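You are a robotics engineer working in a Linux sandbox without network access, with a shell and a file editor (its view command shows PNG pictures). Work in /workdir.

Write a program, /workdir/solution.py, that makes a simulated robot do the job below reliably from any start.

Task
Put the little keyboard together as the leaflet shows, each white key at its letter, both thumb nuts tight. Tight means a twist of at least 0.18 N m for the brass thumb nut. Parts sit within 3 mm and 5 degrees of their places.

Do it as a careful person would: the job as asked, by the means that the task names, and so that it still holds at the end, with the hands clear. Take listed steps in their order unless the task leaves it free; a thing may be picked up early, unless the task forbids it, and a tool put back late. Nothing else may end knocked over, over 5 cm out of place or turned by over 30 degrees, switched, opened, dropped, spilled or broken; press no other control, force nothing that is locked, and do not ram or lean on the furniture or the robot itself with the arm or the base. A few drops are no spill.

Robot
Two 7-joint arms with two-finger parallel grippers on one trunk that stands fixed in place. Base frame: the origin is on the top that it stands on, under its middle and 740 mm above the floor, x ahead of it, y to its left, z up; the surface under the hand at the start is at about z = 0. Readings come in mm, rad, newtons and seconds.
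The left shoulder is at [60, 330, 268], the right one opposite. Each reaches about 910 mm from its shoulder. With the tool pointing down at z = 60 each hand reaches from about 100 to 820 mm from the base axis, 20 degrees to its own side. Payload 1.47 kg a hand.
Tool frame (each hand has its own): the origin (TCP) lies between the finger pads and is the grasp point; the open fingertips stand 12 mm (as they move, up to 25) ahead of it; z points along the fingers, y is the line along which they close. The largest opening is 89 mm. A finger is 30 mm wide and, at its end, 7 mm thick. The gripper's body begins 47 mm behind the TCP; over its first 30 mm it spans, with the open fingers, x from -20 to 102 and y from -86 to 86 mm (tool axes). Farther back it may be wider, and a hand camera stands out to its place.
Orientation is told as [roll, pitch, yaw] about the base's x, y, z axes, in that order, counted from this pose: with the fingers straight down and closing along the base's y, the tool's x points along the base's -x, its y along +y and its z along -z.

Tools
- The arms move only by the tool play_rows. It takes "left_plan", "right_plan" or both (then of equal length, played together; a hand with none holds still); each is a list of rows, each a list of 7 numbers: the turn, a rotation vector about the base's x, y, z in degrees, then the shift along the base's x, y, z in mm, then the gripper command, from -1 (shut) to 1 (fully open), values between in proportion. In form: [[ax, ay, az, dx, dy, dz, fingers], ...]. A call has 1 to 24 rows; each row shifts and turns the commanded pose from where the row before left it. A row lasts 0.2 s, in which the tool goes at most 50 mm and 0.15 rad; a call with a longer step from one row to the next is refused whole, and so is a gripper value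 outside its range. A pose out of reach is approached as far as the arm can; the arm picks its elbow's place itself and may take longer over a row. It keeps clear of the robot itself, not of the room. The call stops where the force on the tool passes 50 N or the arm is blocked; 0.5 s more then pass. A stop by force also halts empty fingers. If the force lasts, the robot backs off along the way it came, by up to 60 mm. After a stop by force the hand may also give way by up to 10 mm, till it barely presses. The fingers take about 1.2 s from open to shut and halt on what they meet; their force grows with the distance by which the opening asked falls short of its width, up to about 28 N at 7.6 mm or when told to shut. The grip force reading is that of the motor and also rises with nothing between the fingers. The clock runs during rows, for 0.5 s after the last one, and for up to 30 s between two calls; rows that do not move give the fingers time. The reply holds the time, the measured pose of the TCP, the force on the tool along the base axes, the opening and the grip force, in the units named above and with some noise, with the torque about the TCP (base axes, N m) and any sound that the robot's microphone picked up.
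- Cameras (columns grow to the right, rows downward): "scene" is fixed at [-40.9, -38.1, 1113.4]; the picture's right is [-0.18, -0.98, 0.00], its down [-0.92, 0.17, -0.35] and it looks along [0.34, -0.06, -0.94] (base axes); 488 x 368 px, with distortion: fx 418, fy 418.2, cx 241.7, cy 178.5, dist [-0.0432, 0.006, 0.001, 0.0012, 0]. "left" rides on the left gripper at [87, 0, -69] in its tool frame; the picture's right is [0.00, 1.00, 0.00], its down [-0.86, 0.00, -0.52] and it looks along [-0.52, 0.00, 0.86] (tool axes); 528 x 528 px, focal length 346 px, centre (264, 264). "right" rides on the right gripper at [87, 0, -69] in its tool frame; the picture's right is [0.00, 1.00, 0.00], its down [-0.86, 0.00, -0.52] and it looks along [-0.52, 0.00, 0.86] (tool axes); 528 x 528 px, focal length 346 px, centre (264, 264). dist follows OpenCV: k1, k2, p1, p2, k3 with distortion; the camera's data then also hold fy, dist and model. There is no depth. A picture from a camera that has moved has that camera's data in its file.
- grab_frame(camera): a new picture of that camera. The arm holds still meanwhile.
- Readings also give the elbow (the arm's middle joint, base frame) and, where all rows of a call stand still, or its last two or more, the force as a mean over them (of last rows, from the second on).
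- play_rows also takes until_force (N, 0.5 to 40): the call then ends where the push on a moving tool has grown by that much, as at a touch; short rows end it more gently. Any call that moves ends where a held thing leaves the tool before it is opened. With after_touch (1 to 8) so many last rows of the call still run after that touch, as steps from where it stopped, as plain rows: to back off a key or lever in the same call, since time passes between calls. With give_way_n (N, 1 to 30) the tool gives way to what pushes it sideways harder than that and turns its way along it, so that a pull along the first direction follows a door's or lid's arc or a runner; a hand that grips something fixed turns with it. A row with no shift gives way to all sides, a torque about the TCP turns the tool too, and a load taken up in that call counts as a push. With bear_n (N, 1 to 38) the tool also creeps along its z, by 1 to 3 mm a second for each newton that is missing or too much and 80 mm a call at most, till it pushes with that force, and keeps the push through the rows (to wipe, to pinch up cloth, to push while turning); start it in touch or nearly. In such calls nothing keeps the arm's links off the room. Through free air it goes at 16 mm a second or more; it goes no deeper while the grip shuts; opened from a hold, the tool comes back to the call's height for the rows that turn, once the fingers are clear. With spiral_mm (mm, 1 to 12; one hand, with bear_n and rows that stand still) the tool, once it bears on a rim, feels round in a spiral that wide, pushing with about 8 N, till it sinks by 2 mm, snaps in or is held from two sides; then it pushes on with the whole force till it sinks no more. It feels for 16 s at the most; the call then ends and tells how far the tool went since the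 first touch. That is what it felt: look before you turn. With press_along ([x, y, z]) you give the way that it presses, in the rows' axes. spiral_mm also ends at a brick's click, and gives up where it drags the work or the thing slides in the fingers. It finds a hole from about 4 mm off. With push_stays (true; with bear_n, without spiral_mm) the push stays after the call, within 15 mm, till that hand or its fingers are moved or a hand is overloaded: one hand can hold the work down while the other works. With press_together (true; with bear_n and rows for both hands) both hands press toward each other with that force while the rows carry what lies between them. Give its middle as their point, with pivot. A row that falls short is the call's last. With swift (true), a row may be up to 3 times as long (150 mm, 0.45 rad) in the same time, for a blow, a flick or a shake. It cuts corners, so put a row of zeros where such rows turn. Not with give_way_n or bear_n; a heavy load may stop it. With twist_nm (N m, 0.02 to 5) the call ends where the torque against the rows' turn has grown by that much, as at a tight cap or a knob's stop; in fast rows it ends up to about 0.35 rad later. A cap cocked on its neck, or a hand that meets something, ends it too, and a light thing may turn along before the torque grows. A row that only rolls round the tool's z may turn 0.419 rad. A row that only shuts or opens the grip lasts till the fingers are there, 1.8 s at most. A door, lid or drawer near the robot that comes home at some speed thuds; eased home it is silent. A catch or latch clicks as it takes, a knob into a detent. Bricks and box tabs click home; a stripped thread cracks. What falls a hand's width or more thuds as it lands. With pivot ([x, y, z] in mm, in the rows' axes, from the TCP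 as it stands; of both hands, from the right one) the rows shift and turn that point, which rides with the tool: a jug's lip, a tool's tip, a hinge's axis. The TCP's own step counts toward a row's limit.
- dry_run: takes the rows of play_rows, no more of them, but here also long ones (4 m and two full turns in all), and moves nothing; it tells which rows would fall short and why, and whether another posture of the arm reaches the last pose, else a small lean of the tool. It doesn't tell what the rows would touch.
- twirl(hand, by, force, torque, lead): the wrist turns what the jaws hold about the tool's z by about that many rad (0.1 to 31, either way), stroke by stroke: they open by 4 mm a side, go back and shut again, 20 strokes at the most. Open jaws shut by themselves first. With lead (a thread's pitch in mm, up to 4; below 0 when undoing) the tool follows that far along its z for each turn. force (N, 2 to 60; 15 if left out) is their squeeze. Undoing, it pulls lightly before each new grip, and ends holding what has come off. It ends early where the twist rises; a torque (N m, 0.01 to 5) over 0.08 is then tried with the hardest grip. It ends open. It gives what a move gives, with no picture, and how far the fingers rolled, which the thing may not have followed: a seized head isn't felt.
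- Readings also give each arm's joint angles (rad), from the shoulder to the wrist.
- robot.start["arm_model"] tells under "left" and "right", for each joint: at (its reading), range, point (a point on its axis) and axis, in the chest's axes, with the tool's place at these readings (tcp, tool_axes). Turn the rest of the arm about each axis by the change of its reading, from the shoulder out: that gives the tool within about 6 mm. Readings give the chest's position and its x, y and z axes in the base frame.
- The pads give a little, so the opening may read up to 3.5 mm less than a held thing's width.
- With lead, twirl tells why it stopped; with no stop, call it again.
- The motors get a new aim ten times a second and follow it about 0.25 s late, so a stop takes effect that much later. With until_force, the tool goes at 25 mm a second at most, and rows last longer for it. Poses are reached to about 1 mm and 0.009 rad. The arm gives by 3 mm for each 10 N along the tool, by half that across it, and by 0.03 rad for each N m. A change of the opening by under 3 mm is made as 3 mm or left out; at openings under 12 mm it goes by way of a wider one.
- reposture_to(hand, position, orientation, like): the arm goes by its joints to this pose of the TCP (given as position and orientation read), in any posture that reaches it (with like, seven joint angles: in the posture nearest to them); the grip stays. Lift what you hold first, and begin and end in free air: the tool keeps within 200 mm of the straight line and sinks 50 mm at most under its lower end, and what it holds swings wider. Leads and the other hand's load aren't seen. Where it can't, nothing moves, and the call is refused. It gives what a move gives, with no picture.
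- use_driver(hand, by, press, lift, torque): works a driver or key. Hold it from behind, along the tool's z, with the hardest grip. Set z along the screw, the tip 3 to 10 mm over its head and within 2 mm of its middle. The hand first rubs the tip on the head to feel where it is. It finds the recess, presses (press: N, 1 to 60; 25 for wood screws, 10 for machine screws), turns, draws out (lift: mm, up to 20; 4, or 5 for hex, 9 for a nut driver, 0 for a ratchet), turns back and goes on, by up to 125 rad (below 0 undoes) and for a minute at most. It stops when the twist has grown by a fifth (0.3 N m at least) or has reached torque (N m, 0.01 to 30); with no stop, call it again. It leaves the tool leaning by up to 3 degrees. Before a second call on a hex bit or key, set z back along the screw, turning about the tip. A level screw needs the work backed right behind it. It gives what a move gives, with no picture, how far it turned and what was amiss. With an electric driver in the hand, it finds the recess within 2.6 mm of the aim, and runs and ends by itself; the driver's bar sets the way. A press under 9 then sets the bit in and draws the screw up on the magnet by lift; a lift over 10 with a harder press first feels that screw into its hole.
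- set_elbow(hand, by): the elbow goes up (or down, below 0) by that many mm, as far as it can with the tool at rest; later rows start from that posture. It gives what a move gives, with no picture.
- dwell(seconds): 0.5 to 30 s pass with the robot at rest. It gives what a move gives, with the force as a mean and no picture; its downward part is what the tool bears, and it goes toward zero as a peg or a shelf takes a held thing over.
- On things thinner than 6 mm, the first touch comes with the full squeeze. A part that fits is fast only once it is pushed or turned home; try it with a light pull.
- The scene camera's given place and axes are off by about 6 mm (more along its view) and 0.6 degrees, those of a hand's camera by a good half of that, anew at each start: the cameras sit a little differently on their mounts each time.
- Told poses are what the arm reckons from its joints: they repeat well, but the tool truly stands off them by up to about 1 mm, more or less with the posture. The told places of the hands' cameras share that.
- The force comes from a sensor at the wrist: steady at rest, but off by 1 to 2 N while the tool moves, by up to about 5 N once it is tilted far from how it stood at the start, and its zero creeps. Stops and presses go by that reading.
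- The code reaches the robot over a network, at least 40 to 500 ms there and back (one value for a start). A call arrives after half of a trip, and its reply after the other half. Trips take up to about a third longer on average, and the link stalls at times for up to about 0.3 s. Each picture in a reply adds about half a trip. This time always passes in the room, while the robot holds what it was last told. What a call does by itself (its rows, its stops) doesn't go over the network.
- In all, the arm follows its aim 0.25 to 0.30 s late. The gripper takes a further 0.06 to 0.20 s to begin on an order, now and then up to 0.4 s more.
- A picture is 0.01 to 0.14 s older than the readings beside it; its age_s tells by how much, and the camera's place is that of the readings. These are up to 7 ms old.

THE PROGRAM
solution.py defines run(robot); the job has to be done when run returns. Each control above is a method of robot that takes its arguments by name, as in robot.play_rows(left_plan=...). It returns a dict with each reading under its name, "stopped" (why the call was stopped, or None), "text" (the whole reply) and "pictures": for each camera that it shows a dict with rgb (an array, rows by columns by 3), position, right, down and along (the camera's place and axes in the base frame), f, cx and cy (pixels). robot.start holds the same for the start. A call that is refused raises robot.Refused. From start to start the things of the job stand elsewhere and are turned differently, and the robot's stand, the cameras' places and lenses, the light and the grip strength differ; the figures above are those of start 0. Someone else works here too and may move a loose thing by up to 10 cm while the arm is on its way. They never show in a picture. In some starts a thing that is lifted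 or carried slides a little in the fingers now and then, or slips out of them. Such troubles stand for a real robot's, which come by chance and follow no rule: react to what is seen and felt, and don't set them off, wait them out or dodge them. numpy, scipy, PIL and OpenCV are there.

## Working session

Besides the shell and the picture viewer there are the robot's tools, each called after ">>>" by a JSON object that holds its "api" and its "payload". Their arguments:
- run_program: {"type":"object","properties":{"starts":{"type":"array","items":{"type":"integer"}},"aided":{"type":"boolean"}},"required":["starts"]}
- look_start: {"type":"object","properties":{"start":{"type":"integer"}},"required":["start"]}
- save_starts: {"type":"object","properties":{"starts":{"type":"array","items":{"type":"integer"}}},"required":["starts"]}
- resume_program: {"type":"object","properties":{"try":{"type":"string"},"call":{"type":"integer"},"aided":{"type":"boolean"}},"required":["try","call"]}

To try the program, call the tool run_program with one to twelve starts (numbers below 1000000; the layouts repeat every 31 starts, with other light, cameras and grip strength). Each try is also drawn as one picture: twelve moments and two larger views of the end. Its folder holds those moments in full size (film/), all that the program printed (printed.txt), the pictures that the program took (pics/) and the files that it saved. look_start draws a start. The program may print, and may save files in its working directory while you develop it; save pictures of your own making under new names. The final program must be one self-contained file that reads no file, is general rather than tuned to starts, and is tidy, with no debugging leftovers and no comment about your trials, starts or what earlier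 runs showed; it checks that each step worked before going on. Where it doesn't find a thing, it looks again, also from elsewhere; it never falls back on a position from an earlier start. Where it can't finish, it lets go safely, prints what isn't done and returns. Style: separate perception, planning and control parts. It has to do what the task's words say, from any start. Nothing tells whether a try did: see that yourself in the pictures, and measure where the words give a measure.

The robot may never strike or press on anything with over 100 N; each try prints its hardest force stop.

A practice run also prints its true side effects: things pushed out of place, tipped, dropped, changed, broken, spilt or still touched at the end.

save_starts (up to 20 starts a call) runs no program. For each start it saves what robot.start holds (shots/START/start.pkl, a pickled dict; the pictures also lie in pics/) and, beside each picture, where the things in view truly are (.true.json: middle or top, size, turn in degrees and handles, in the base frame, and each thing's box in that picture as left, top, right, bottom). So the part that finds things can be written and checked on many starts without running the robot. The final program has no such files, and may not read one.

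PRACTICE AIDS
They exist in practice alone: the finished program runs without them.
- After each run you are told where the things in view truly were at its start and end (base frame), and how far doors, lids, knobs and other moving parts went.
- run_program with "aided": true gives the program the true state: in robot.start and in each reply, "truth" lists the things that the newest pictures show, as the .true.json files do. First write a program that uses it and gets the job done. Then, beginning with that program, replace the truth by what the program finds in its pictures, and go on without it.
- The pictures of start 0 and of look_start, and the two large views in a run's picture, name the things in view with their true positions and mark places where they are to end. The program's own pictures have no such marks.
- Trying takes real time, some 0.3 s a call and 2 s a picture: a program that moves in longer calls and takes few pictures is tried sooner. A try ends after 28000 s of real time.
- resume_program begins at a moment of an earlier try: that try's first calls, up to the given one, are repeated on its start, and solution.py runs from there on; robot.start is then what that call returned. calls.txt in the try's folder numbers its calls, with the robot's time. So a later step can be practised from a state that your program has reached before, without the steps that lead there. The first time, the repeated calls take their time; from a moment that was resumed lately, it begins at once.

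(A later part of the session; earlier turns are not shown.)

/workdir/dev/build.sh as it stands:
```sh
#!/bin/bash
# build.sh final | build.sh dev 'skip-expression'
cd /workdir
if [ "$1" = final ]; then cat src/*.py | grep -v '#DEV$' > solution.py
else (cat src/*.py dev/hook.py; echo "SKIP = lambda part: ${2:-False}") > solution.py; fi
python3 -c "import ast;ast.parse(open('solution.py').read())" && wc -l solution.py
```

```bash
cd /workdir && ls && ls dev | head -100 && wc -l src/*.py && diff -r src dev/src_030 && cat dev/build.sh && cmp solution.py dev/final_030.py
```

```text
dev
pics
runs
shots
solution.py
src
start0
v
build.sh
build_drop.sh
cal0.pkl
cal2.pkl
ch.pkl
drop.py
e1.py
e2.py
e3.py
e4.py
e5.py
e6.py
ed.py
final_016.py
final_022.py
final_028.py
final_030.py
fing.py
fit0.py
fitch.py
fitparts.py
geo.py
hand.pkl
hook.py
kin0.py
knurl.py
let.pkl
lib0.py
loop.py
loop2.py
loop3.py
m1.py
off.py
show.py
sift_cal.py
src_016
src_020
src_022
src_028
src_030
srv.py
stat.py
t1.py
t10.py
t11.py
t12.py
t13.py
t14.py
t15.py
t16.py
t17.py
t18.py
t19.py
t2.py
t20.py
t21.py
t21b.py
t22.py
t23.py
t24.py
t25.py
t26.py
t27.py
t28.py
t29.py
t3.py
t30.py
t31.py
t32.py
t33.py
t34.py
t35.py
t36.py
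t37.py
t4.py
t5.py
t6.py
t7.py
t8.py
t9.py
t_all.py
t_cal.py
t_cal2.py
t_find.py
t_hand.py
t_hand2.py
t_hand3.py
t_let.py
t_mc.py
t_np.py
t_ph.py
t_plan.py
t_rel.py
tab.py
tab2.py
verify.py
verify2.py
   216 src/10_geometry.py
   331 src/20_kit.py
   773 src/30_perception.py
    77 src/40_kinematics.py
   242 src/50_planning.py
   166 src/60_control.py
   415 src/70_job.py
  2220 total
diff -r src/30_perception.py dev/src_030/30_perception.py
34,37c34
<     """What is learnt about one hand camera: how it sits on its mount, and how it shows colours.
< 
<     sag: the shift in height that brings its views, with the hand in them, into line with the bench
<     """
---
>     """What is learnt about one hand camera: how it sits on its mount, and how it shows colours."""
40c37
<         self.told_place, self.mount, self.sag = None, np.eye(4), np.eye(4)
---
>         self.told_place, self.mount = None, np.eye(4)
59a57
>         self.tool = self.told @ inverse(camera.told_place)
65,66c63
<         self.pose = self.camera.sag @ self.told @ self.camera.mount
<         self.tool = self.camera.sag @ self.told @ inverse(self.camera.told_place)
---
>         self.pose = self.told @ self.camera.mount
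298c295
<     """Finds how the camera sits on its mount, and its sag, from views of the chassis and the open pads.
---
>     """Finds how the camera sits on its mount from views of the chassis and the open pads.
302c299
<     stiffness = np.diag(1 / np.array([20, 20, 0.5, 1e-4, 1e-4, 0.2, 2, 2, 2, 0.005, 0.005, 0.005]) ** 2)
---
>     stiffness = np.diag(1 / np.array([20, 20, 0.02, 1e-4, 1e-4, 0.2, 2, 2, 2, 0.005, 0.005, 0.005]) ** 2)
317c314
<         pull = np.r_[difference(camera.sag @ level, chassis), difference(np.eye(4), camera.mount)]
---
>         pull = np.r_[difference(level, chassis), difference(np.eye(4), camera.mount)]
320,321d316
<         down = shift(z=BOARD_TOP - chassis[2, 3])
<         chassis, camera.sag = down @ chassis, down @ camera.sag
diff -r src/70_job.py dev/src_030/70_job.py
154c154
<                     if round_ > 2 or np.linalg.norm(apply(part.pose, part.shape.middle) - point) < 50:
---
>                     if np.linalg.norm(apply(part.pose, part.shape.middle) - point) < 50:
```

```bash
cd /workdir; cat dev/verify.py; cat dev/verify2.py
```

```text
exec(open('dev/off.py').read())
import json
ims=[]
for d in sorted(glob.glob('runs/%s_*'%sys.argv[1])):
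    L=[l.split() for l in open(d+'/calls.txt') if l[0].isdigit()]
    print(d[-3:],'twirl s',[round(float(l[1])-float(L[i-1][1])) for i,l in enumerate(L) if l[3]=='twirl'])
    f=sorted(glob.glob(d+'/pics/*.png'),key=lambda f:int(f.split('/')[-1].split('_')[0]))[-2]
    im=cv2.imread(f); im=(255*(im/255.)**.75).astype(np.uint8)[100:420,110:528].copy()
    cv2.putText(im,d[-3:],(5,20),0,.7,(0,255,255),2); ims.append(im)
sheet(ims,4)
exec(open('dev/off.py').read())
import json
ims=[]
for d in sorted(glob.glob('runs/%s_*'%sys.argv[1])):
    L=[l.split() for l in open(d+'/calls.txt') if l[0].isdigit()]
    f=sorted(glob.glob(d+'/pics/*.png'),key=lambda f:int(f.split('/')[-1].split('_')[0]))[-1]
    im=cv2.imread(f); im=(255*(im/255.)**.75).astype(np.uint8)[100:420,30:448].copy()
    cv2.putText(im,d[-3:],(5,20),0,.7,(0,255,255),2); ims.append(im)
sheet(ims,4)
```

```bash
cd /workdir && cat dev/build.sh && cmp solution.py dev/final_030.py; cat src/70_job.py
```

```text
#!/bin/bash
# build.sh final | build.sh dev 'skip-expression'
cd /workdir
if [ "$1" = final ]; then cat src/*.py | grep -v '#DEV$' > solution.py
else (cat src/*.py dev/hook.py; echo "SKIP = lambda part: ${2:-False}") > solution.py; fi
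python3 -c "import ast;ast.parse(open('solution.py').read())" && wc -l solution.py


# =============================================================================
# The job
# =============================================================================

ATTEMPTS = 12
SWEEPS = ((370, 80), (440, 10), (300, 80))  # where rows of views from high up begin
PROBES = (0, 0, 0.9, -0.9, 1.7, -1.7)  # tries at a seat, along the tool's x, where the camera judges worst
NUT_LEAD = 1.0
NUT_TORQUES = (0.25,) * 5 + (0.2,) * 2  # twirl by twirl; the last ones ask less, for fingers that slip sooner


class Job:
    def __init__(self, robot):
        link = Link(robot)
        self.arms = {arm.kinematics: arm for arm in (Arm(link, "left"), Arm(link, "right"))}
        self.bench = Bench()
        self.planner = Planner(self.bench, list(self.arms))
        self.busy = None

    # ----- Getting about -----

    def rise(self, arm):
        if lowest_point(arm.aim, arm.hold) < CLEAR_HEIGHT - 5:
            arm.move(lifted(arm.aim, arm.hold))

    def travel(self, arm, target):
        self.rise(arm)
        for via in self.planner.way(arm.kinematics, arm.joints, target, arm.hold):
            arm.reposture(via)

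    def park(self, arm):
        self.travel(arm, self.planner.parking(arm.kinematics))

    def use(self, kinematics):
        """The arm to work with; the other one gets out of its way."""
        if self.busy not in (None, kinematics):
            self.park(self.arms[self.busy])
        self.busy = kinematics
        return self.arms[kinematics]

    def nearest(self, point):
        return min(self.arms, key=lambda k: np.hypot(*(point - k.shoulder)[:2]))

    def look_from(self, arm, tool):
        self.travel(arm, tool)
        if not arm.hold:
            arm.set_opening(FULL_OPENING)
        return arm.look()

    # ----- Finding things -----

    def overview(self, x, y):
        """A view straight down from high up, from as near to a place as the board reaches."""
        if self.bench.board is not None:
            y = np.clip(y, *(self.bench.board[1, 3] + np.array([-0.5, 0.5]) * BOARD_SIZE[1]))
        arm = self.use(self.nearest(np.array([x, y, 0])))
        return self.look_from(arm, overview_pose(x, y))

    @staticmethod
    def chassis_in(views):
        chassis = find_chassis(views)
        if chassis is None:
            raise Setback("the chassis is nowhere to be seen")
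        return chassis

    def sweep(self, x, first):
        """A row of views from high up: first ahead of the robot, then on to the board's ends."""
        views = [self.overview(x, side * y) for side in (1, -1) for y in (first, first + 160)]
        if self.bench.board is None:
            chassis = self.chassis_in(views)
            for arm in self.arms.values():
                guess_cast(arm.camera, arm.camera.own(views), chassis)
            self.bench.board = find_board(views, chassis)
        return views + [self.overview(x, side * y) for side in (-1, 1)
                        for y in np.arange(first + 320, side * self.bench.board[1, 3] + 560, 160)]

    def learn_camera(self, arm, views):
        """Looks at the chassis from several sides to learn an arm's camera."""
        bearing, radius = arm.kinematics.polar(self.bench.chassis)[:2]
        views = arm.camera.own(views)
        for height, spin in ((200, 0), (135, -1.8), (135, 0), (135, 1.8)):
            tool = arm.kinematics.from_polar([bearing, min(radius, 620), height, 0, 0, spin])
            views.append(self.look_from(arm, tool))
        chassis, error = calibrate(arm.camera, views, self.bench.chassis)
        note("calibrate", arm.name, error, chassis, None, difference(arm.camera.mount, np.eye(4)))  #DEV
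        if error > 0.72:
            raise Setback("the views of the chassis do not agree")
        self.bench.chassis = chassis
        learn_colours(arm.camera, views, chassis)

    def survey_along(self, track):
        """Finds the board and the chassis, learns both cameras on the chassis, then finds the parts."""
        bench = self.bench
        bench.board = None
        for arm in sorted(self.arms.values(), key=lambda a: -a.tool[1, 3] * a.kinematics.side):
            arm.reposture(arm.kinematics.from_polar([0.3 * arm.kinematics.side, 280, 330, 0, 0, 0]))
        views = self.sweep(*track)
        for arm in self.arms.values():
            find_fingers(arm.camera, arm.camera.own(views))
        bench.chassis = self.chassis_in(views)
        for kinematics in reversed(self.arms):
            self.learn_camera(self.use(kinematics), views)
        bench.board = find_board(views, bench.chassis)
        bench.search_all(views)

    def survey(self):
        for track in SWEEPS:
            try:
                self.survey_along(track)
                return
            except Setback as setback:
                print(f"Looking over the bench: {setback}")
        raise Setback("the bench cannot be made out")

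    def look_over_chassis(self):
        """Two views that show all of the assembly."""
        for _ in range(3):
            chassis = self.bench.chassis
            arm = self.use(self.nearest(chassis[:3, 3]))
            views = [self.look_from(arm, overview_pose(*apply(chassis, (x, 0, 0))[:2], 300)) for x in (-70, 70)]
            if self.chassis_stayed(arm, views):
                return views
        raise Setback("the chassis cannot be made out")

    def chassis_stayed(self, arm, views, obstacles=()):
        """Tells whether the views show the chassis where it was; if they do not, finds it again from high up."""
        if self.bench.track_chassis(views, obstacles):
            return True
        x, y = self.bench.chassis[:2, 3]
        for aside in (0, 70, -70):
            view = self.look_from(arm, overview_pose(x, y + aside * arm.kinematics.side))
            if self.bench.relocate_chassis(view, arm.load):
                return False
        raise Setback("the chassis is nowhere to be seen")

    def search_everywhere(self, part, track, thorough=False):
        """Looks for a part all over the bench and, unless it is clearly seen there, on the assembly."""
        part.last_seen = None
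        views = self.look_over_chassis()
        if not self.bench.search(part, self.sweep(*track), self.bench.whole_plan()):
            self.bench.search_assembly(part, views, thorough)

    def find(self, part):
        """Finds a loose part from near by, looking ever more widely if need be; gives the views."""
        for round_ in range(5):
            if part.last_seen is not None:
                point = apply(part.last_seen, part.shape.middle)
                plan = self.planner.pick(part, part.last_seen, self.busy)
                arm = self.use(plan[0] if plan else self.nearest(point))
                views = [self.look_from(arm, tool) for tool in self.planner.viewpoints(arm.kinematics, point)]
                if views and self.bench.locate(part, views):
                    if round_ > 2 or np.linalg.norm(apply(part.pose, part.shape.middle) - point) < 50:
                        return views
                    continue
                if round_ == 0 and self.bench.locate(part, [self.overview(370, point[1] + y) for y in (-70, 70)]):
                    continue
            self.search_everywhere(part, SWEEPS[1 + round_ % 2], thorough=round_ == 2)
        raise Setback("it is nowhere to be seen")

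    # ----- Handling parts -----

    def pick(self, part, views):
        plan = self.planner.pick(part, part.pose, self.busy)
        if plan is None:
            self.planner.misses[part] += 2
            self.bench.swap_twins(part)
            raise Setback("no hand can take it where it lies")
        kinematics, hold, opening = plan
        self.planner.uses[kinematics, hold.grip] += 1
        arm = self.use(kinematics)
        before = backed_off(part.pose @ inverse(hold.pose), APPROACH)
        self.travel(arm, lifted(before))
        arm.set_opening(opening)
        arm.move(before)
        if not self.bench.still_there(part, views, arm.look()):
            raise Setback("it is no longer where it was")
        self.planner.misses[part] += 1
        if arm.feel(part.pose @ inverse(hold.pose)) > 3 or not arm.grasp(hold, part.pose):
            arm.move(before)
            raise Setback("the fingers did not get it")
        part.pose = None
        arm.move(shift(z=20) @ arm.aim, stride=8)
        self.rise(arm)
        self.planner.misses[part] = 0
        return arm

    def drag(self, part):
        """Sets the shut fingertips on a part that cannot be taken, and slides it away from what hems it in."""
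        self.planner.misses[part] = 2
        plan = self.planner.dragging(part)
        if plan is not None:
            kinematics, tool, step = plan
            arm = self.use(kinematics)
            self.travel(arm, lifted(tool))
            arm.set_opening(0)
            arm.feel(shift(z=-6) @ tool)
            arm.move(shift(z=-1.5) @ arm.aim)
            arm.feel(pose(step) @ arm.aim, stride=3, force=FIRM_FORCE)
            part.pose, part.last_seen = None, pose(step) @ part.pose

    def measure_hold(self, arm):
        """Looks how the part sits between the fingers; gives the view."""
        view = arm.look()
        found = find_in_hand(arm.hold.part, arm.hold.pose, view, self.bench.things()[:1])
        if found is None:
            raise Setback("it does not sit in the fingers as it should")
        arm.hold.pose = found
        return view

    def deliver(self, arm):
        """Seats what the arm holds, or brings it a step nearer to that."""
        if self.planner.seating(arm.kinematics, arm.hold):
            self.seat(arm)
            return
        self.measure_hold(arm)
        plan = arm.hold.grip.along[2] >= 0 and self.planner.handover(arm.kinematics, arm.hold)
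        if plan:
            self.deliver(self.hand_over(arm, *plan))
        else:
            self.set_down(arm)

    def set_down(self, arm):
        """Sets what an arm holds on the board: squarely, else with the fingers straight down, else where it is."""
        hold = arm.hold
        for down in (hold.grip.along, hold.pose[2, :3]):
            target = self.planner.resting_place(arm.kinematics, hold, down)
            if target is not None:
                self.travel(arm, lifted(target, hold))
                arm.move(shift(z=25) @ target)
                break
        else:
            target = self.bench.settled(hold.part, arm.tool @ hold.pose, 0) @ inverse(hold.pose)
        arm.feel(shift(z=-2) @ target, stride=2.5)
        hold.part.last_seen = hold.part.pose = arm.tool @ hold.pose
        arm.release(hold.width + 13)
        arm.move(backed_off(arm.aim, APPROACH))

    def hand_over(self, giver, offering, hold):
        """Holds a part out at a pose and has the other hand take a new hold of it; gives that arm."""
        taker = self.arms[self.planner.other(giver.kinematics)]
        self.travel(giver, offering)
        self.measure_hold(giver)
        taking = giver.tool @ giver.hold.pose @ inverse(hold.pose)
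        taker.set_opening(hold.width + 18)
        try:
            self.travel(taker, backed_off(taking, 50))
            if taker.feel(taking) > 3 or not taker.grasp(hold, taking @ hold.pose):
                raise Setback("the other hand did not get it")
            giver.release(giver.hold.width + 13)
        finally:
            empty, full = (giver, taker) if taker.hold else (taker, giver)
            self.busy = full.kinematics
            empty.move(backed_off(empty.aim, 50))
            self.park(empty)
        return taker

    def line_up(self, arm, offset):
        """Brings the held part just over its seat; gives the tool's pose at the seat and the height to let go at."""
        hold, stage = arm.hold, 0
        for _ in range(8):
            if stage and not self.chassis_stayed(arm, [self.measure_hold(arm)], arm.load):
                stage = 0
            seating = self.planner.seating(arm.kinematics, hold)
            if seating is None:
                raise Setback("it cannot be seated as it is held")
            target = self.bench.chassis @ seating[0] @ inverse(hold.pose) @ offset
            aside = np.linalg.norm(difference(target, arm.aim)[:2])
            if stage:
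                arm.move(shift(z=hold.part.entry + (9, 3)[stage - 1]) @ target)
            elif aside > 10 or lowest_point(arm.aim, hold) > CLEAR_HEIGHT - 5:
                self.travel(arm, lifted(target, hold))
            if stage == 2:
                return target, seating[1]
            stage += 1
        raise Setback("the chassis cannot be made out")

    def seat(self, arm):
        """Lowers the held part into its seat; each new try makes up for the sideways miss seen in the last."""
        hold, part, aside = arm.hold, arm.hold.part, 0.0
        for probe in PROBES:
            target, drop = self.line_up(arm, shift(probe, aside))
            bottom, leeway = shift(z=drop or -0.5) @ target, max(drop + Part.leeway, part.leeway)
            if (drop + arm.feel(bottom, stride=2) > leeway and part.on_studs
                    and drop + arm.feel(bottom, stride=2, force=FIRM_FORCE) > part.entry - 3):
                arm.feel_for_hole()
                self.bench.track_chassis([arm.look()], arm.load)
            note("down", part.name, drop, arm.tool, None, difference(arm.tool, target))  #DEV
            self.measure_hold(arm)
            local = inverse(self.bench.chassis) @ arm.tool @ hold.pose
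            if part.fits(local, leeway, 0.08):
                break
            miss = arm.tool[:3, 1] @ (self.bench.chassis @ (local - part.seat))[:3, 3]
            aside = np.clip(aside - 0.8 * miss, -1.2, 1.2)
        else:
            raise Setback("it does not go into its seat")
        part.last_seen = self.bench.chassis @ part.seat
        arm.release(hold.release)
        if part.needs_turning:
            self.tighten(arm, part, local)
        self.confirm(arm, part)

    def tighten(self, arm, nut, local):
        """Turns a nut down its stud, centring the hand anew for each twirl, till two running have met the torque."""
        height, met = np.clip(local[2, 3] - NUT_SEAT, 0, NUT_THREAD), False
        arm.set_opening(2 * NUT_RADIUS + 10)
        for torque in NUT_TORQUES:
            target = (pose(apply(self.bench.chassis @ nut.seat, Z * height)) @ turn(Z * heading(arm.aim[:3, 0]))
                      @ nut.grips[0].tool)
            if np.linalg.norm(difference(target, arm.aim)[:3]) > 20:
                self.travel(arm, lifted(target))
            if arm.feel(target) > 3:
                break
            way, tight = arm.screw(torque, NUT_LEAD)
            if met and tight:
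                nut.needs_turning = False
                return
            height, met = max(height - way, 0), tight
        raise Setback("it did not get tight")

    def confirm(self, arm, part):
        """Takes the hand off a part and looks whether it sits."""
        arm.move(shift(z=15) @ arm.aim, stride=8)
        self.rise(arm)
        arm.set_opening(FULL_OPENING)
        view = arm.look()
        if self.chassis_stayed(arm, [view], [(part.shape, part.last_seen)]):
            self.bench.set_seated(part, self.bench.sits(part, [view]))
        part.last_seen = self.bench.chassis @ part.seat

    def recover(self):
        """Gets both hands empty and clear after a setback."""
        for arm in self.arms.values():
            if arm.hold:
                arm.play([np.zeros(6)] * 3)
                hold = arm.hold
                if arm.opening < hold.width - 4.5:
                    hold.part.last_seen = self.bench.settled(hold.part, arm.tool @ hold.pose)
                    arm.hold = None
                else:
                    self.set_down(arm)
            self.rise(arm)

    def advance(self, part):
        """Looks where a part is, and does what is to be done with it next."""
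        views = self.find(part)
        local = inverse(self.bench.chassis) @ part.pose
        if part.needs_turning and part.fits(local, part.leeway, 0.15):
            self.tighten(self.arms[self.busy], part, local)
            self.confirm(self.arms[self.busy], part)
        elif part.fits(local):
            self.bench.set_seated(part, local)
        elif isinstance(part, Nut) and not part.needs_turning:
            part.needs_turning = True
        elif self.planner.misses[part] > 3:
            self.drag(part)
        else:
            self.deliver(self.pick(part, views))

    def mount(self, part):
        """Puts one part in its place, starting anew after each setback."""
        if skip(part): return  #DEV
        for kinematics in self.arms:
            kinematics.refused.clear()
        for attempt in range(ATTEMPTS):
            if part.seated is None:
                try:
                    self.recover()
                    if attempt % 5 == 4:
                        self.search_everywhere(part, SWEEPS[0], thorough=True)
                    self.advance(part)
                except Setback as setback:
                    print(f"{part.name}: {setback}")
        if part.seated is None:
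            raise Setback(f"the {part.name} could not be put in its place")

    def inspect(self):
        """Looks over all that has been seated; what does not sit counts as loose again."""
        bench, views = self.bench, self.look_over_chassis()
        for part in bench.parts:
            if part.seated is not None and bench.sits(part, views) is None:
                part.last_seen = bench.chassis @ part.seated
                bench.set_seated(part, None)

    def assemble(self):
        self.survey()
        parts = self.bench.parts
        for stage in ([part for part in parts if not isinstance(part, (Cover, Nut))], parts):
            for part in stage:
                self.mount(part)
            self.inspect()

    def leave(self):
        """Sets down what is still held and takes both hands out of the way."""
        for _ in range(ATTEMPTS):
            try:
                self.recover()
                for arm in self.arms.values():
                    self.park(arm)
                return
            except Setback as setback:
                print(f"Clearing the hands: {setback}")


def run(robot):
    job = Job(robot)
    try:
        job.assemble()
    except Setback as setback:
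        print(f"Stopped: {setback}")
    finally:
        job.leave()
    missing = [part.name for part in job.bench.parts if part.seated is None]
    print("Not in place: " + ", ".join(missing) if missing else "The keyboard is put together.")
```

```bash
cd /workdir && sed -n 1,400p src/30_perception.py
```

```text
# =============================================================================
# Perception
# =============================================================================

# For each paint: the middle and spread of log(red / green) and log(blue / green), and its brightness.
PAINTS = {
    "white": ((0.0, 0.0), (0.11, 0.12), (85, 300)),
    "grey": ((0.0, 0.03), (0.11, 0.12), (55, 300)),
    "black": ((0.07, 0.0), (0.16, 0.2), (-20, 70)),
    "red": ((0.75, -0.12), (0.45, 0.28), (15, 300)),
    "orange": ((0.68, -1.0), (0.35, 0.6), (40, 300)),
    "brass": ((0.16, -0.85), (0.24, 0.52), (50, 300)),
    "mat": ((-0.24, -0.14), (0.17, 0.16), (20, 200)),
}
PALEST = {"B": 0.5, "C'": 0.4}  # the share of its label's saturation that a sticker keeps in glare, if not 0.55
IVORY = np.array([1.04, 1.0, 0.93], np.float32)
ON_THE_KEYS = 55.0  # about how high a part lies that has fallen onto the assembly
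GLINT = 0.4  # how much a bright colourless spot counts as shiny black

# How far a fit may shift and turn a thing that lies flat, is kept level, is left free, or sits in its seat.
FLAT_SLACK = (10, 10, 0.1, 1e-4, 1e-4, 0.1)
LEVEL_SLACK = (20, 20, 0.2, 0.005, 0.005, 0.5)
LOOSE_SLACK = (20, 20, 4, 0.15, 0.15, 0.5)
SEAT_SLACK = (1, 1, 1, 0.02, 0.02, 0.02)

# How much of a thing's outline the views must bear out.
CERTAIN, BELIEVABLE, CHASSIS_SEEN = 0.74, 0.52, 0.55
CLUTTER = 0.1  # how much more, among the many edges of the assembly


class Camera:
    """What is learnt about one hand camera: how it sits on its mount, and how it shows colours.

    sag: the shift in height that brings its views, with the hand in them, into line with the bench
    """

    def __init__(self):
        self.told_place, self.mount, self.sag = None, np.eye(4), np.eye(4)
        self.gains = np.ones(3, np.float32)
        self.letter_hues = self.letter_saturations = None

    def own(self, views):
        return [view for view in views if view.camera is self]


class View:
    """One picture of a hand camera."""

    def __init__(self, picture, camera, tool, opening):
        self.camera, self.opening = camera, opening
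        self.image = np.asarray(picture["rgb"], np.float32)
        self.focal = picture["f"]
        self.centre = np.array([picture["cx"], picture["cy"]]) - 0.5
        u, _, vt = np.linalg.svd(np.c_[picture["right"], picture["down"], picture["along"]])
        self.told = pose(picture["position"], u @ vt)
        if camera.told_place is None:
            camera.told_place = inverse(tool) @ self.told
        self.size = np.array(self.image.shape[1::-1])
        self.refresh()

    def refresh(self):
        """Takes over what is now known of the camera."""
        self.pose = self.camera.sag @ self.told @ self.camera.mount
        self.tool = self.camera.sag @ self.told @ inverse(self.camera.told_place)
        self.eye = self.pose[:3, 3]
        self.paints = {}
        hand = self.silhouette(finger_solids(round(self.opening)), self.tool)
        hand[-30:] = 1
        self.clear = 1 - cv2.dilate(hand, np.ones((5, 5), np.uint8))

    def balanced(self):
        return cv2.GaussianBlur(self.image, (0, 0), 0.8) * self.camera.gains

    def paint(self, name):
        """How much each pixel looks like a paint, or like the sticker of a letter."""
        if name not in self.paints:
            likeness = self.like_sticker(name) if name in WHITE_LANES else self.like_paint(name)
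            if name == "black":
                likeness = np.maximum(likeness, GLINT * self.paint("grey"))
            self.paints[name] = likeness.astype(np.float32)
        return self.paints[name]

    def like_paint(self, name):
        middle, spread, (darkest, brightest) = PAINTS[name]
        colours = self.balanced()
        chroma = np.log((colours[..., ::2] + 8) / (colours[..., 1:2] + 8))
        chroma[self.image.min(2) > 235] = 0
        light = colours.mean(2)
        return (np.clip(np.minimum(light - darkest, brightest - light) / 20 + 0.5, 0, 1)
                / (1 + (((chroma - middle) / spread) ** 2).sum(2) ** 3))

    def like_sticker(self, letter):
        """Goes by the nearest hue on the chassis' label; pink whose red is clipped would come out violet."""
        hue, saturation, value = cv2.split(cv2.cvtColor(self.balanced(), cv2.COLOR_RGB2HSV))
        red, green, blue = cv2.split(cv2.GaussianBlur(self.image, (0, 0), 0.8))
        hue[(hue > 270) & (hue < 320) & (red > 225) & (red - blue > (red - green) / 3)] = 320
        index = list(WHITE_LANES).index(letter)
        off = np.abs(wrap(np.radians(hue[..., None] - self.camera.letter_hues)))
        return ((off.argmin(2) == index) & (off[..., index] < 0.4) & (value > 80) & (self.image.min(2) < 240)
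                & (saturation > PALEST.get(letter, 0.55) * self.camera.letter_saturations[index]))

    def scale(self, point):
        """Pixels for each mm at a point."""
        return self.focal / max(np.linalg.norm(point - self.eye), 60)

    def local(self, points):
        return (points - self.eye) @ self.pose[:3, :3]

    def project(self, points):
        local = self.local(points)
        return self.centre + self.focal * local[..., :2] / np.maximum(local[..., 2:], 1)

    def silhouette(self, solids, where):
        mask = np.zeros(self.image.shape[:2], np.uint8)
        for solid in solids:
            corners = np.clip(self.project(apply(where, solid.corners)), -4000, 4000)
            cv2.fillConvexPoly(mask, cv2.convexHull(np.round(corners).astype(np.int32)), 1)
        return mask

    def shows(self, points, obstacles=()):
        """Which points lie in the picture, hidden by neither fingers nor obstacles."""
        pixels = np.round(self.project(points)).astype(int)
        seen = ((pixels > 3) & (pixels < self.size - 4)).all(-1)
        seen[seen] = self.clear[pixels[seen][:, 1], pixels[seen][:, 0]] > 0
        for body, where in obstacles:
            if seen.any():
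                back = inverse(where)
                starts = apply(back, points[seen])
                seen[seen] = body.leaves(starts, apply(back, self.eye) - starts) == 0
        return seen

    def sample(self, image, points):
        pixels = self.project(points).astype(np.float32)
        values = cv2.remap(image, pixels if pixels.ndim == 3 else pixels[None], None, cv2.INTER_LINEAR)
        return values if pixels.ndim == 3 else values[0]


class Edges:
    """Points on the edges of a thing, as they fall in one view."""

    def __init__(self, view, points, tangents, where):
        self.view, self.points, self.tangents = view, apply(where, points), tangents @ where[:3, :3].T
        self.pixels = view.project(self.points)
        self.along = unit(view.project(self.points + self.tangents) - self.pixels)
        self.normals = self.along[:, ::-1] * (1, -1)

    def __len__(self):
        return len(self.points)

    def profiles(self, image, offsets):
        grid = self.pixels[:, None] + offsets[:, None] * self.normals[:, None]
        return sum(cv2.remap(image, (grid + k * self.along[:, None]).astype(np.float32), None,
                             cv2.INTER_CUBIC, borderMode=cv2.BORDER_REPLICATE)
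                   for k in (-1.5, -0.5, 0.5, 1.5)) / 4

    def find_edges(self, reach):
        """For each point, the offset in pixels of the likeliest edge and its contrast."""
        offsets = np.arange(-reach - 1.5, reach + 1.6, 0.5)
        profile = self.profiles(self.view.image, offsets)
        slope = np.linalg.norm(profile[:, 2:] - profile[:, :-2], axis=2)
        before, here, after = slope[:, :-2], slope[:, 1:-1], slope[:, 2:]
        contrast = here / (np.abs(profile[:, 2:-2].mean(2)) + 25)
        peak = (here >= before) & (here > after) & (contrast > 0.05)
        merit = peak * np.sqrt(contrast) * np.exp(-(offsets[2:-2] / reach) ** 2)
        place = offsets[2:-2] + 0.25 * (before - after) / np.minimum(before - 2 * here + after, -1e-6)
        best = np.arange(len(self)), merit.argmax(1)
        return place[best] * peak[best], contrast[best] * peak[best]

    def gradients(self):
        """How far each point moves across its edge, in pixels, for 1 mm along the base axes."""
        local = self.view.local(self.points)
        depth = -(self.normals * local[:, :2]).sum(1) / local[:, 2]
        return (np.c_[self.normals, depth] * self.view.focal / local[:, 2:]) @ self.view.pose[:3, :3].T


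class Outline(Edges):
    """The edges of a shape that one view should show."""

    def __init__(self, view, shape, where, obstacles=()):
        sight = apply(inverse(where), view.eye) - shape.points
        facing = np.einsum("nkj,nj->nk", shape.normals, sight) > 0
        rim = facing[:, 0] != facing[:, 1]
        index = np.flatnonzero(rim | (facing.all(1) & shape.sharp))
        edges = Edges(view, shape.points[index], shape.tangents[index], where)
        spans = view.project(apply(where, shape.points[index, None] + shape.spans[index])) - edges.pixels[:, None]
        keep = rim[index] | (np.abs(np.einsum("nkj,nj->nk", spans, edges.normals)).min(1) > 3)
        keep[keep] = view.shows(edges.points[keep], [(shape, where), *obstacles])
        index = index[keep]
        super().__init__(view, shape.points[index], shape.tangents[index], where)
        self.weights = np.where((rim | shape.marked)[index], 1, 0.4)


def robust_step(jacobian, offsets, weights, scale, stiffness, pull):
    """The step that explains most offsets, drawn towards pull by a stiffness matrix."""
    step = np.zeros(jacobian.shape[1])
    for widen in (3, 2, 1.5, 1, 1, 1):
        w = weights / (1 + ((offsets - jacobian @ step) / (scale * widen)) ** 2)
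        step = np.linalg.solve(jacobian.T @ (jacobian * w[:, None]) + stiffness,
                               jacobian.T @ (w * offsets) + stiffness @ pull)
    return step


def fit(shape, where, views, obstacles, slack, reaches, axes=np.eye(3)):
    """Moves a shape onto the edges in the views, looking for them within shrinking reaches (mm).

    slack tells how far it may well shift along and turn about the given axes.
    """
    frame = np.kron(np.eye(2), axes)
    stiffness = frame @ np.diag(3 / np.array(slack) ** 2) @ frame.T
    start = centred = where @ pose(shape.middle)
    for reach in reaches:
        rows, offsets, weights, spans = [], [], [], []
        for view in views:
            outline = Outline(view, shape, where, obstacles)
            if len(outline) < 10:
                continue
            spans.append(max(2.0, reach * view.scale(outline.points.mean(0))))
            offset, contrast = outline.find_edges(spans[-1])
            g = outline.gradients()
            rows.append(np.c_[g, np.cross(outline.points - centred[:3, 3], g)])
            offsets.append(offset)
            weights.append(np.minimum(contrast / 0.2, 1) * outline.weights)
        if not rows:
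            break
        centred = nudged(centred, robust_step(np.vstack(rows), np.concatenate(offsets), np.concatenate(weights),
                                              np.mean(spans) / 4, stiffness, difference(start, centred)))
        where = centred @ pose(-shape.middle)
    return where


def support(shape, where, views, obstacles):
    """The share of the shape's visible edges that the views bear out; rare directions count for more."""
    found, sought = 0.0, 5.0
    for view in views:
        outline = Outline(view, shape, where, obstacles)
        if len(outline):
            tolerance = 0.6 + 0.3 * view.scale(outline.points.mean(0))
            offset, contrast = outline.find_edges(2 * tolerance)
            usual = np.cov(np.r_[outline.normals, -outline.normals].T, bias=True) + 0.03 * np.eye(2)
            weights = outline.weights * (outline.normals @ np.linalg.inv(usual) * outline.normals).sum(1) / 2
            found += weights @ (np.minimum(contrast / 0.11, 1) ** 2 / (1 + (offset / tolerance) ** 4))
            sought += weights.sum()
    return found / sought


def best_of(trials):
    """The most believable of some (belief, pose) pairs."""
    return max(trials, key=lambda trial: trial[0], default=(0, None))


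def guess_cast(camera, views, chassis):
    """Takes a first guess at the colour cast from the mat round the chassis."""
    ring = apply(chassis, [(x, y, 0) for x in range(-220, 221, 10) for y in range(-120, 121, 10)
                           if abs(x) > 180 or abs(y) > 105])
    colours = np.vstack([v.sample(v.image, ring)[v.shows(ring, [(CHASSIS, chassis)])] for v in views])
    if len(colours) > 30:
        mat = np.maximum(np.median(colours, 0), 1)
        camera.gains[::2] = (np.exp(PAINTS["mat"][0]) * (mat[1] + 8) - 8) / mat[::2]
        for view in views:
            view.refresh()


def learn_colours(camera, views, chassis):
    """Takes the colour cast from the chassis' ivory guide posts, and the letters' hues from its label."""
    def colours(points):
        points = apply(chassis, points)
        return np.vstack([v.sample(v.image, points)[v.shows(points, [(CHASSIS, chassis)])] for v in views])

    white = colours([(head_x(letter) + x, -54.2, 31.5) for letter in WHITE_LANES for x in (-2, 0, 2)])
    white = white[white.max(1) <= max(235, np.percentile(white.max(1), 25))]
    camera.gains = np.median(white[:, 1:2] / white, 0) * IVORY
    labels = [np.median(colours([(head_x(letter) + x, y, 15) for x in (-7.5, 7.5) for y in range(-88, -76, 2)]), 0)
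              for letter in WHITE_LANES]
    labels = cv2.cvtColor(np.array([labels]) * camera.gains, cv2.COLOR_RGB2HSV)[0]
    camera.letter_hues, camera.letter_saturations, _ = labels.T
    for view in views:
        view.refresh()


def find_fingers(camera, views):
    """Shifts the camera on its mount until the open pads are where the views show their dark edges."""
    view = views[0]
    light = cv2.GaussianBlur(np.mean([np.log(v.image.mean(2) + 10) for v in views], 0), (0, 0), 1.0)
    points, _, outwards = pad_edges(view.opening)
    shifts = np.array(list(itertools.product(np.arange(-12, 12.1, 0.75), np.arange(-12, 12.1, 0.75), range(-16, 17))))
    moves = (shifts @ view.pose[:3, :3].T)[:, None]
    seen = [apply(view.tool, points + 2 * side * outwards) - moves for side in (1, -1)]
    contrast = np.concatenate([np.minimum(view.sample(light, outer) - view.sample(light, inner), 1).mean(1)
                               for outer, inner in zip(*(np.array_split(s, 4) for s in seen))])
    camera.mount = camera.mount @ pose(shifts[contrast.argmax()])
    for view in views:
        view.refresh()


def calibrate(camera, views, chassis):
    """Finds how the camera sits on its mount, and its sag, from views of the chassis and the open pads.

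    Gives the chassis' pose and the error that is left, in pixels.
    """
    stiffness = np.diag(1 / np.array([20, 20, 0.5, 1e-4, 1e-4, 0.2, 2, 2, 2, 0.005, 0.005, 0.005]) ** 2)
    for reach in (10, 8, 6, 6, 4, 3, 2, 2):
        rows, offsets, weights = [], [], []
        for view in views:
            outline, pads = Outline(view, CHASSIS, chassis), Edges(view, *pad_edges(view.opening)[:2], view.tool)
            for edges, span, weight in ((outline, min(reach, reach * 200 / view.eye[2]), 1), (pads, 2.5, 8)):
                if len(edges) > 60:
                    offset, contrast = edges.find_edges(max(2, span))
                    g, axes = edges.gradients(), view.pose[:3, :3]
                    rows.append(np.c_[np.c_[g, np.cross(edges.points - chassis[:3, 3], g)] * (edges is outline),
                                      -g @ axes, -np.cross(edges.points - view.eye, g) @ axes])
                    offsets.append(offset)
                    weights.append(weight * np.minimum(contrast / 0.25, 1))
        offsets, weights = np.concatenate(offsets), np.concatenate(weights)
        level = shift(*chassis[:2, 3], BOARD_TOP) @ turn(Z * heading(chassis[:3, 0]))
        pull = np.r_[difference(camera.sag @ level, chassis), difference(np.eye(4), camera.mount)]
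        step = robust_step(np.vstack(rows), offsets, weights, reach / 5, stiffness, pull)
        chassis = nudged(chassis, step[:6])
        down = shift(z=BOARD_TOP - chassis[2, 3])
        chassis, camera.sag = down @ chassis, down @ camera.sag
        camera.mount = camera.mount @ nudged(np.eye(4), step[6:])
        for view in views:
            view.refresh()
    return chassis, float(np.median(np.abs(offsets[weights > 0.5])))


class Plan:
    """A grid over a stretch of the bench, to look at it from straight above."""

    def __init__(self, low, high, cell):
        self.low, self.cell = np.array(low, float), cell
        self.points = np.stack(np.meshgrid(np.arange(low[0], high[0], cell),
                                           np.arange(low[1], high[1], cell), [0.0]), -1)[:, :, 0]

    def layers(self, views, images, height):
        """Each image laid on the grid at a height, and where its view shows that."""
        points = self.points + np.asarray(height)[..., None] * Z
        return (np.array([view.sample(image, points) for view, image in zip(views, images)]),
                np.array([view.shows(points) for view in views]))

    def mosaic(self, views, images, height):
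        values, seen = self.layers(views, images, height)
        return ((values * seen).sum(0) / np.maximum(seen.sum(0), 1)).astype(np.float32)

    def read(self, image, points):
        cells = ((points[:, :2] - self.low) / self.cell).astype(np.float32)
        return cv2.remap(image, cells[None], None, cv2.INTER_LINEAR)[0]

    def match(self, image, pattern, radius, headings):
        """The best response at each cell to a pattern(x, y) of weights, and its heading."""
        ticks = self.cell * np.arange(-(radius // self.cell), radius // self.cell + 1)
        x, y = np.meshgrid(ticks, ticks)
        responses = np.array([
            cv2.filter2D(image, -1, pattern(c * x + s * y, c * y - s * x).astype(np.float32),
                         borderType=cv2.BORDER_CONSTANT)
            for c, s in zip(np.cos(headings), np.sin(headings))])
        return responses.max(0), headings[responses.argmax(0)]


def redness(view):
    red, green, _ = cv2.split(view.balanced())
    return (red - green) / (red + green + 20)


def find_chassis(views):
    """The chassis' rough pose, from its red felt rails and the green circuit board between them."""
    def rails(x, y):
        inside = (x > KEYS_FROM - 12) & (x < KEYS_TO + 20) & (y > -74) & (y < 90)
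        keys = (x > KEYS_FROM) & (x < KEYS_TO)
        stripes = sum(sign * ((y > a) & (y < b))
                      for sign, a, b in ((1, 56, 78), (-1, -2, 48), (1, -22, -8), (1, -70, -42)))
        weights = (keys * stripes - (keys * stripes)[inside].mean()) * inside
        return weights / np.abs(weights).sum()

    plan = Plan((100, -750), (750, 750), 3)
    image = plan.mosaic(views, [redness(v) for v in views], BOARD_TOP + 18)
    response, headings = plan.match(image, rails, 180, np.radians(np.arange(0, 360, 3)))
    best = np.unravel_index(response.argmax(), response.shape)
    if response[best] < 0.12:
        return None
    rough = shift(*plan.points[best][:2], BOARD_TOP) @ turn(Z * headings[best])
    return fit(CHASSIS, rough, views, (), FLAT_SLACK, (8, 6, 4, 3))


def find_board(views, chassis):
    """The pose of the board on which the chassis stands, from its green mat."""
    def mat(x, y):
        beyond = np.maximum(np.abs(x) - BOARD_SIZE[0] / 2, np.abs(y) - BOARD_SIZE[1] / 2) + 3
        return np.where(beyond < 0, 1.0, -1.0 * (beyond < 20))

    plan = Plan((100, -900), (750, 900), 3)
    image = plan.mosaic(views, [v.paint("mat") - 0.2 for v in views], BOARD_TOP)
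    response, headings = plan.match(image, mat, 520, np.radians(np.arange(-10, 10.5, 1)))
    play = np.array(BOARD_SIZE) / 2 - CHASSIS.corners[:, 1::-1].max(0) + 20
    response[(np.abs(plan.points - chassis[:3, 3])[..., :2] > play).any(-1)] = -np.inf
    best = np.unravel_index(response.argmax(), response.shape)
    return pose(plan.points[best]) @ turn(Z * headings[best])
```

```bash
cd /workdir && dev/build.sh final && awk 'length>120' solution.py | wc -l && grep -n "DEV\|note(\|skip(" solution.py; cp solution.py dev/final_037.py; rm -rf dev/src_037; cp -r src dev/src_037; python3 -m pyflakes solution.py 2>&1 | head; ls runs | tail -15
```

```text
2208 solution.py
0
python3.13: No module named pyflakes
029_start293
029_start297
029_start309
036_start2000
036_start2015
036_start2034
036_start2043
036_start2053
036_start2071
036_start2072
036_start2081
036_start2100
036_start2113
036_start2116
036_start255
```

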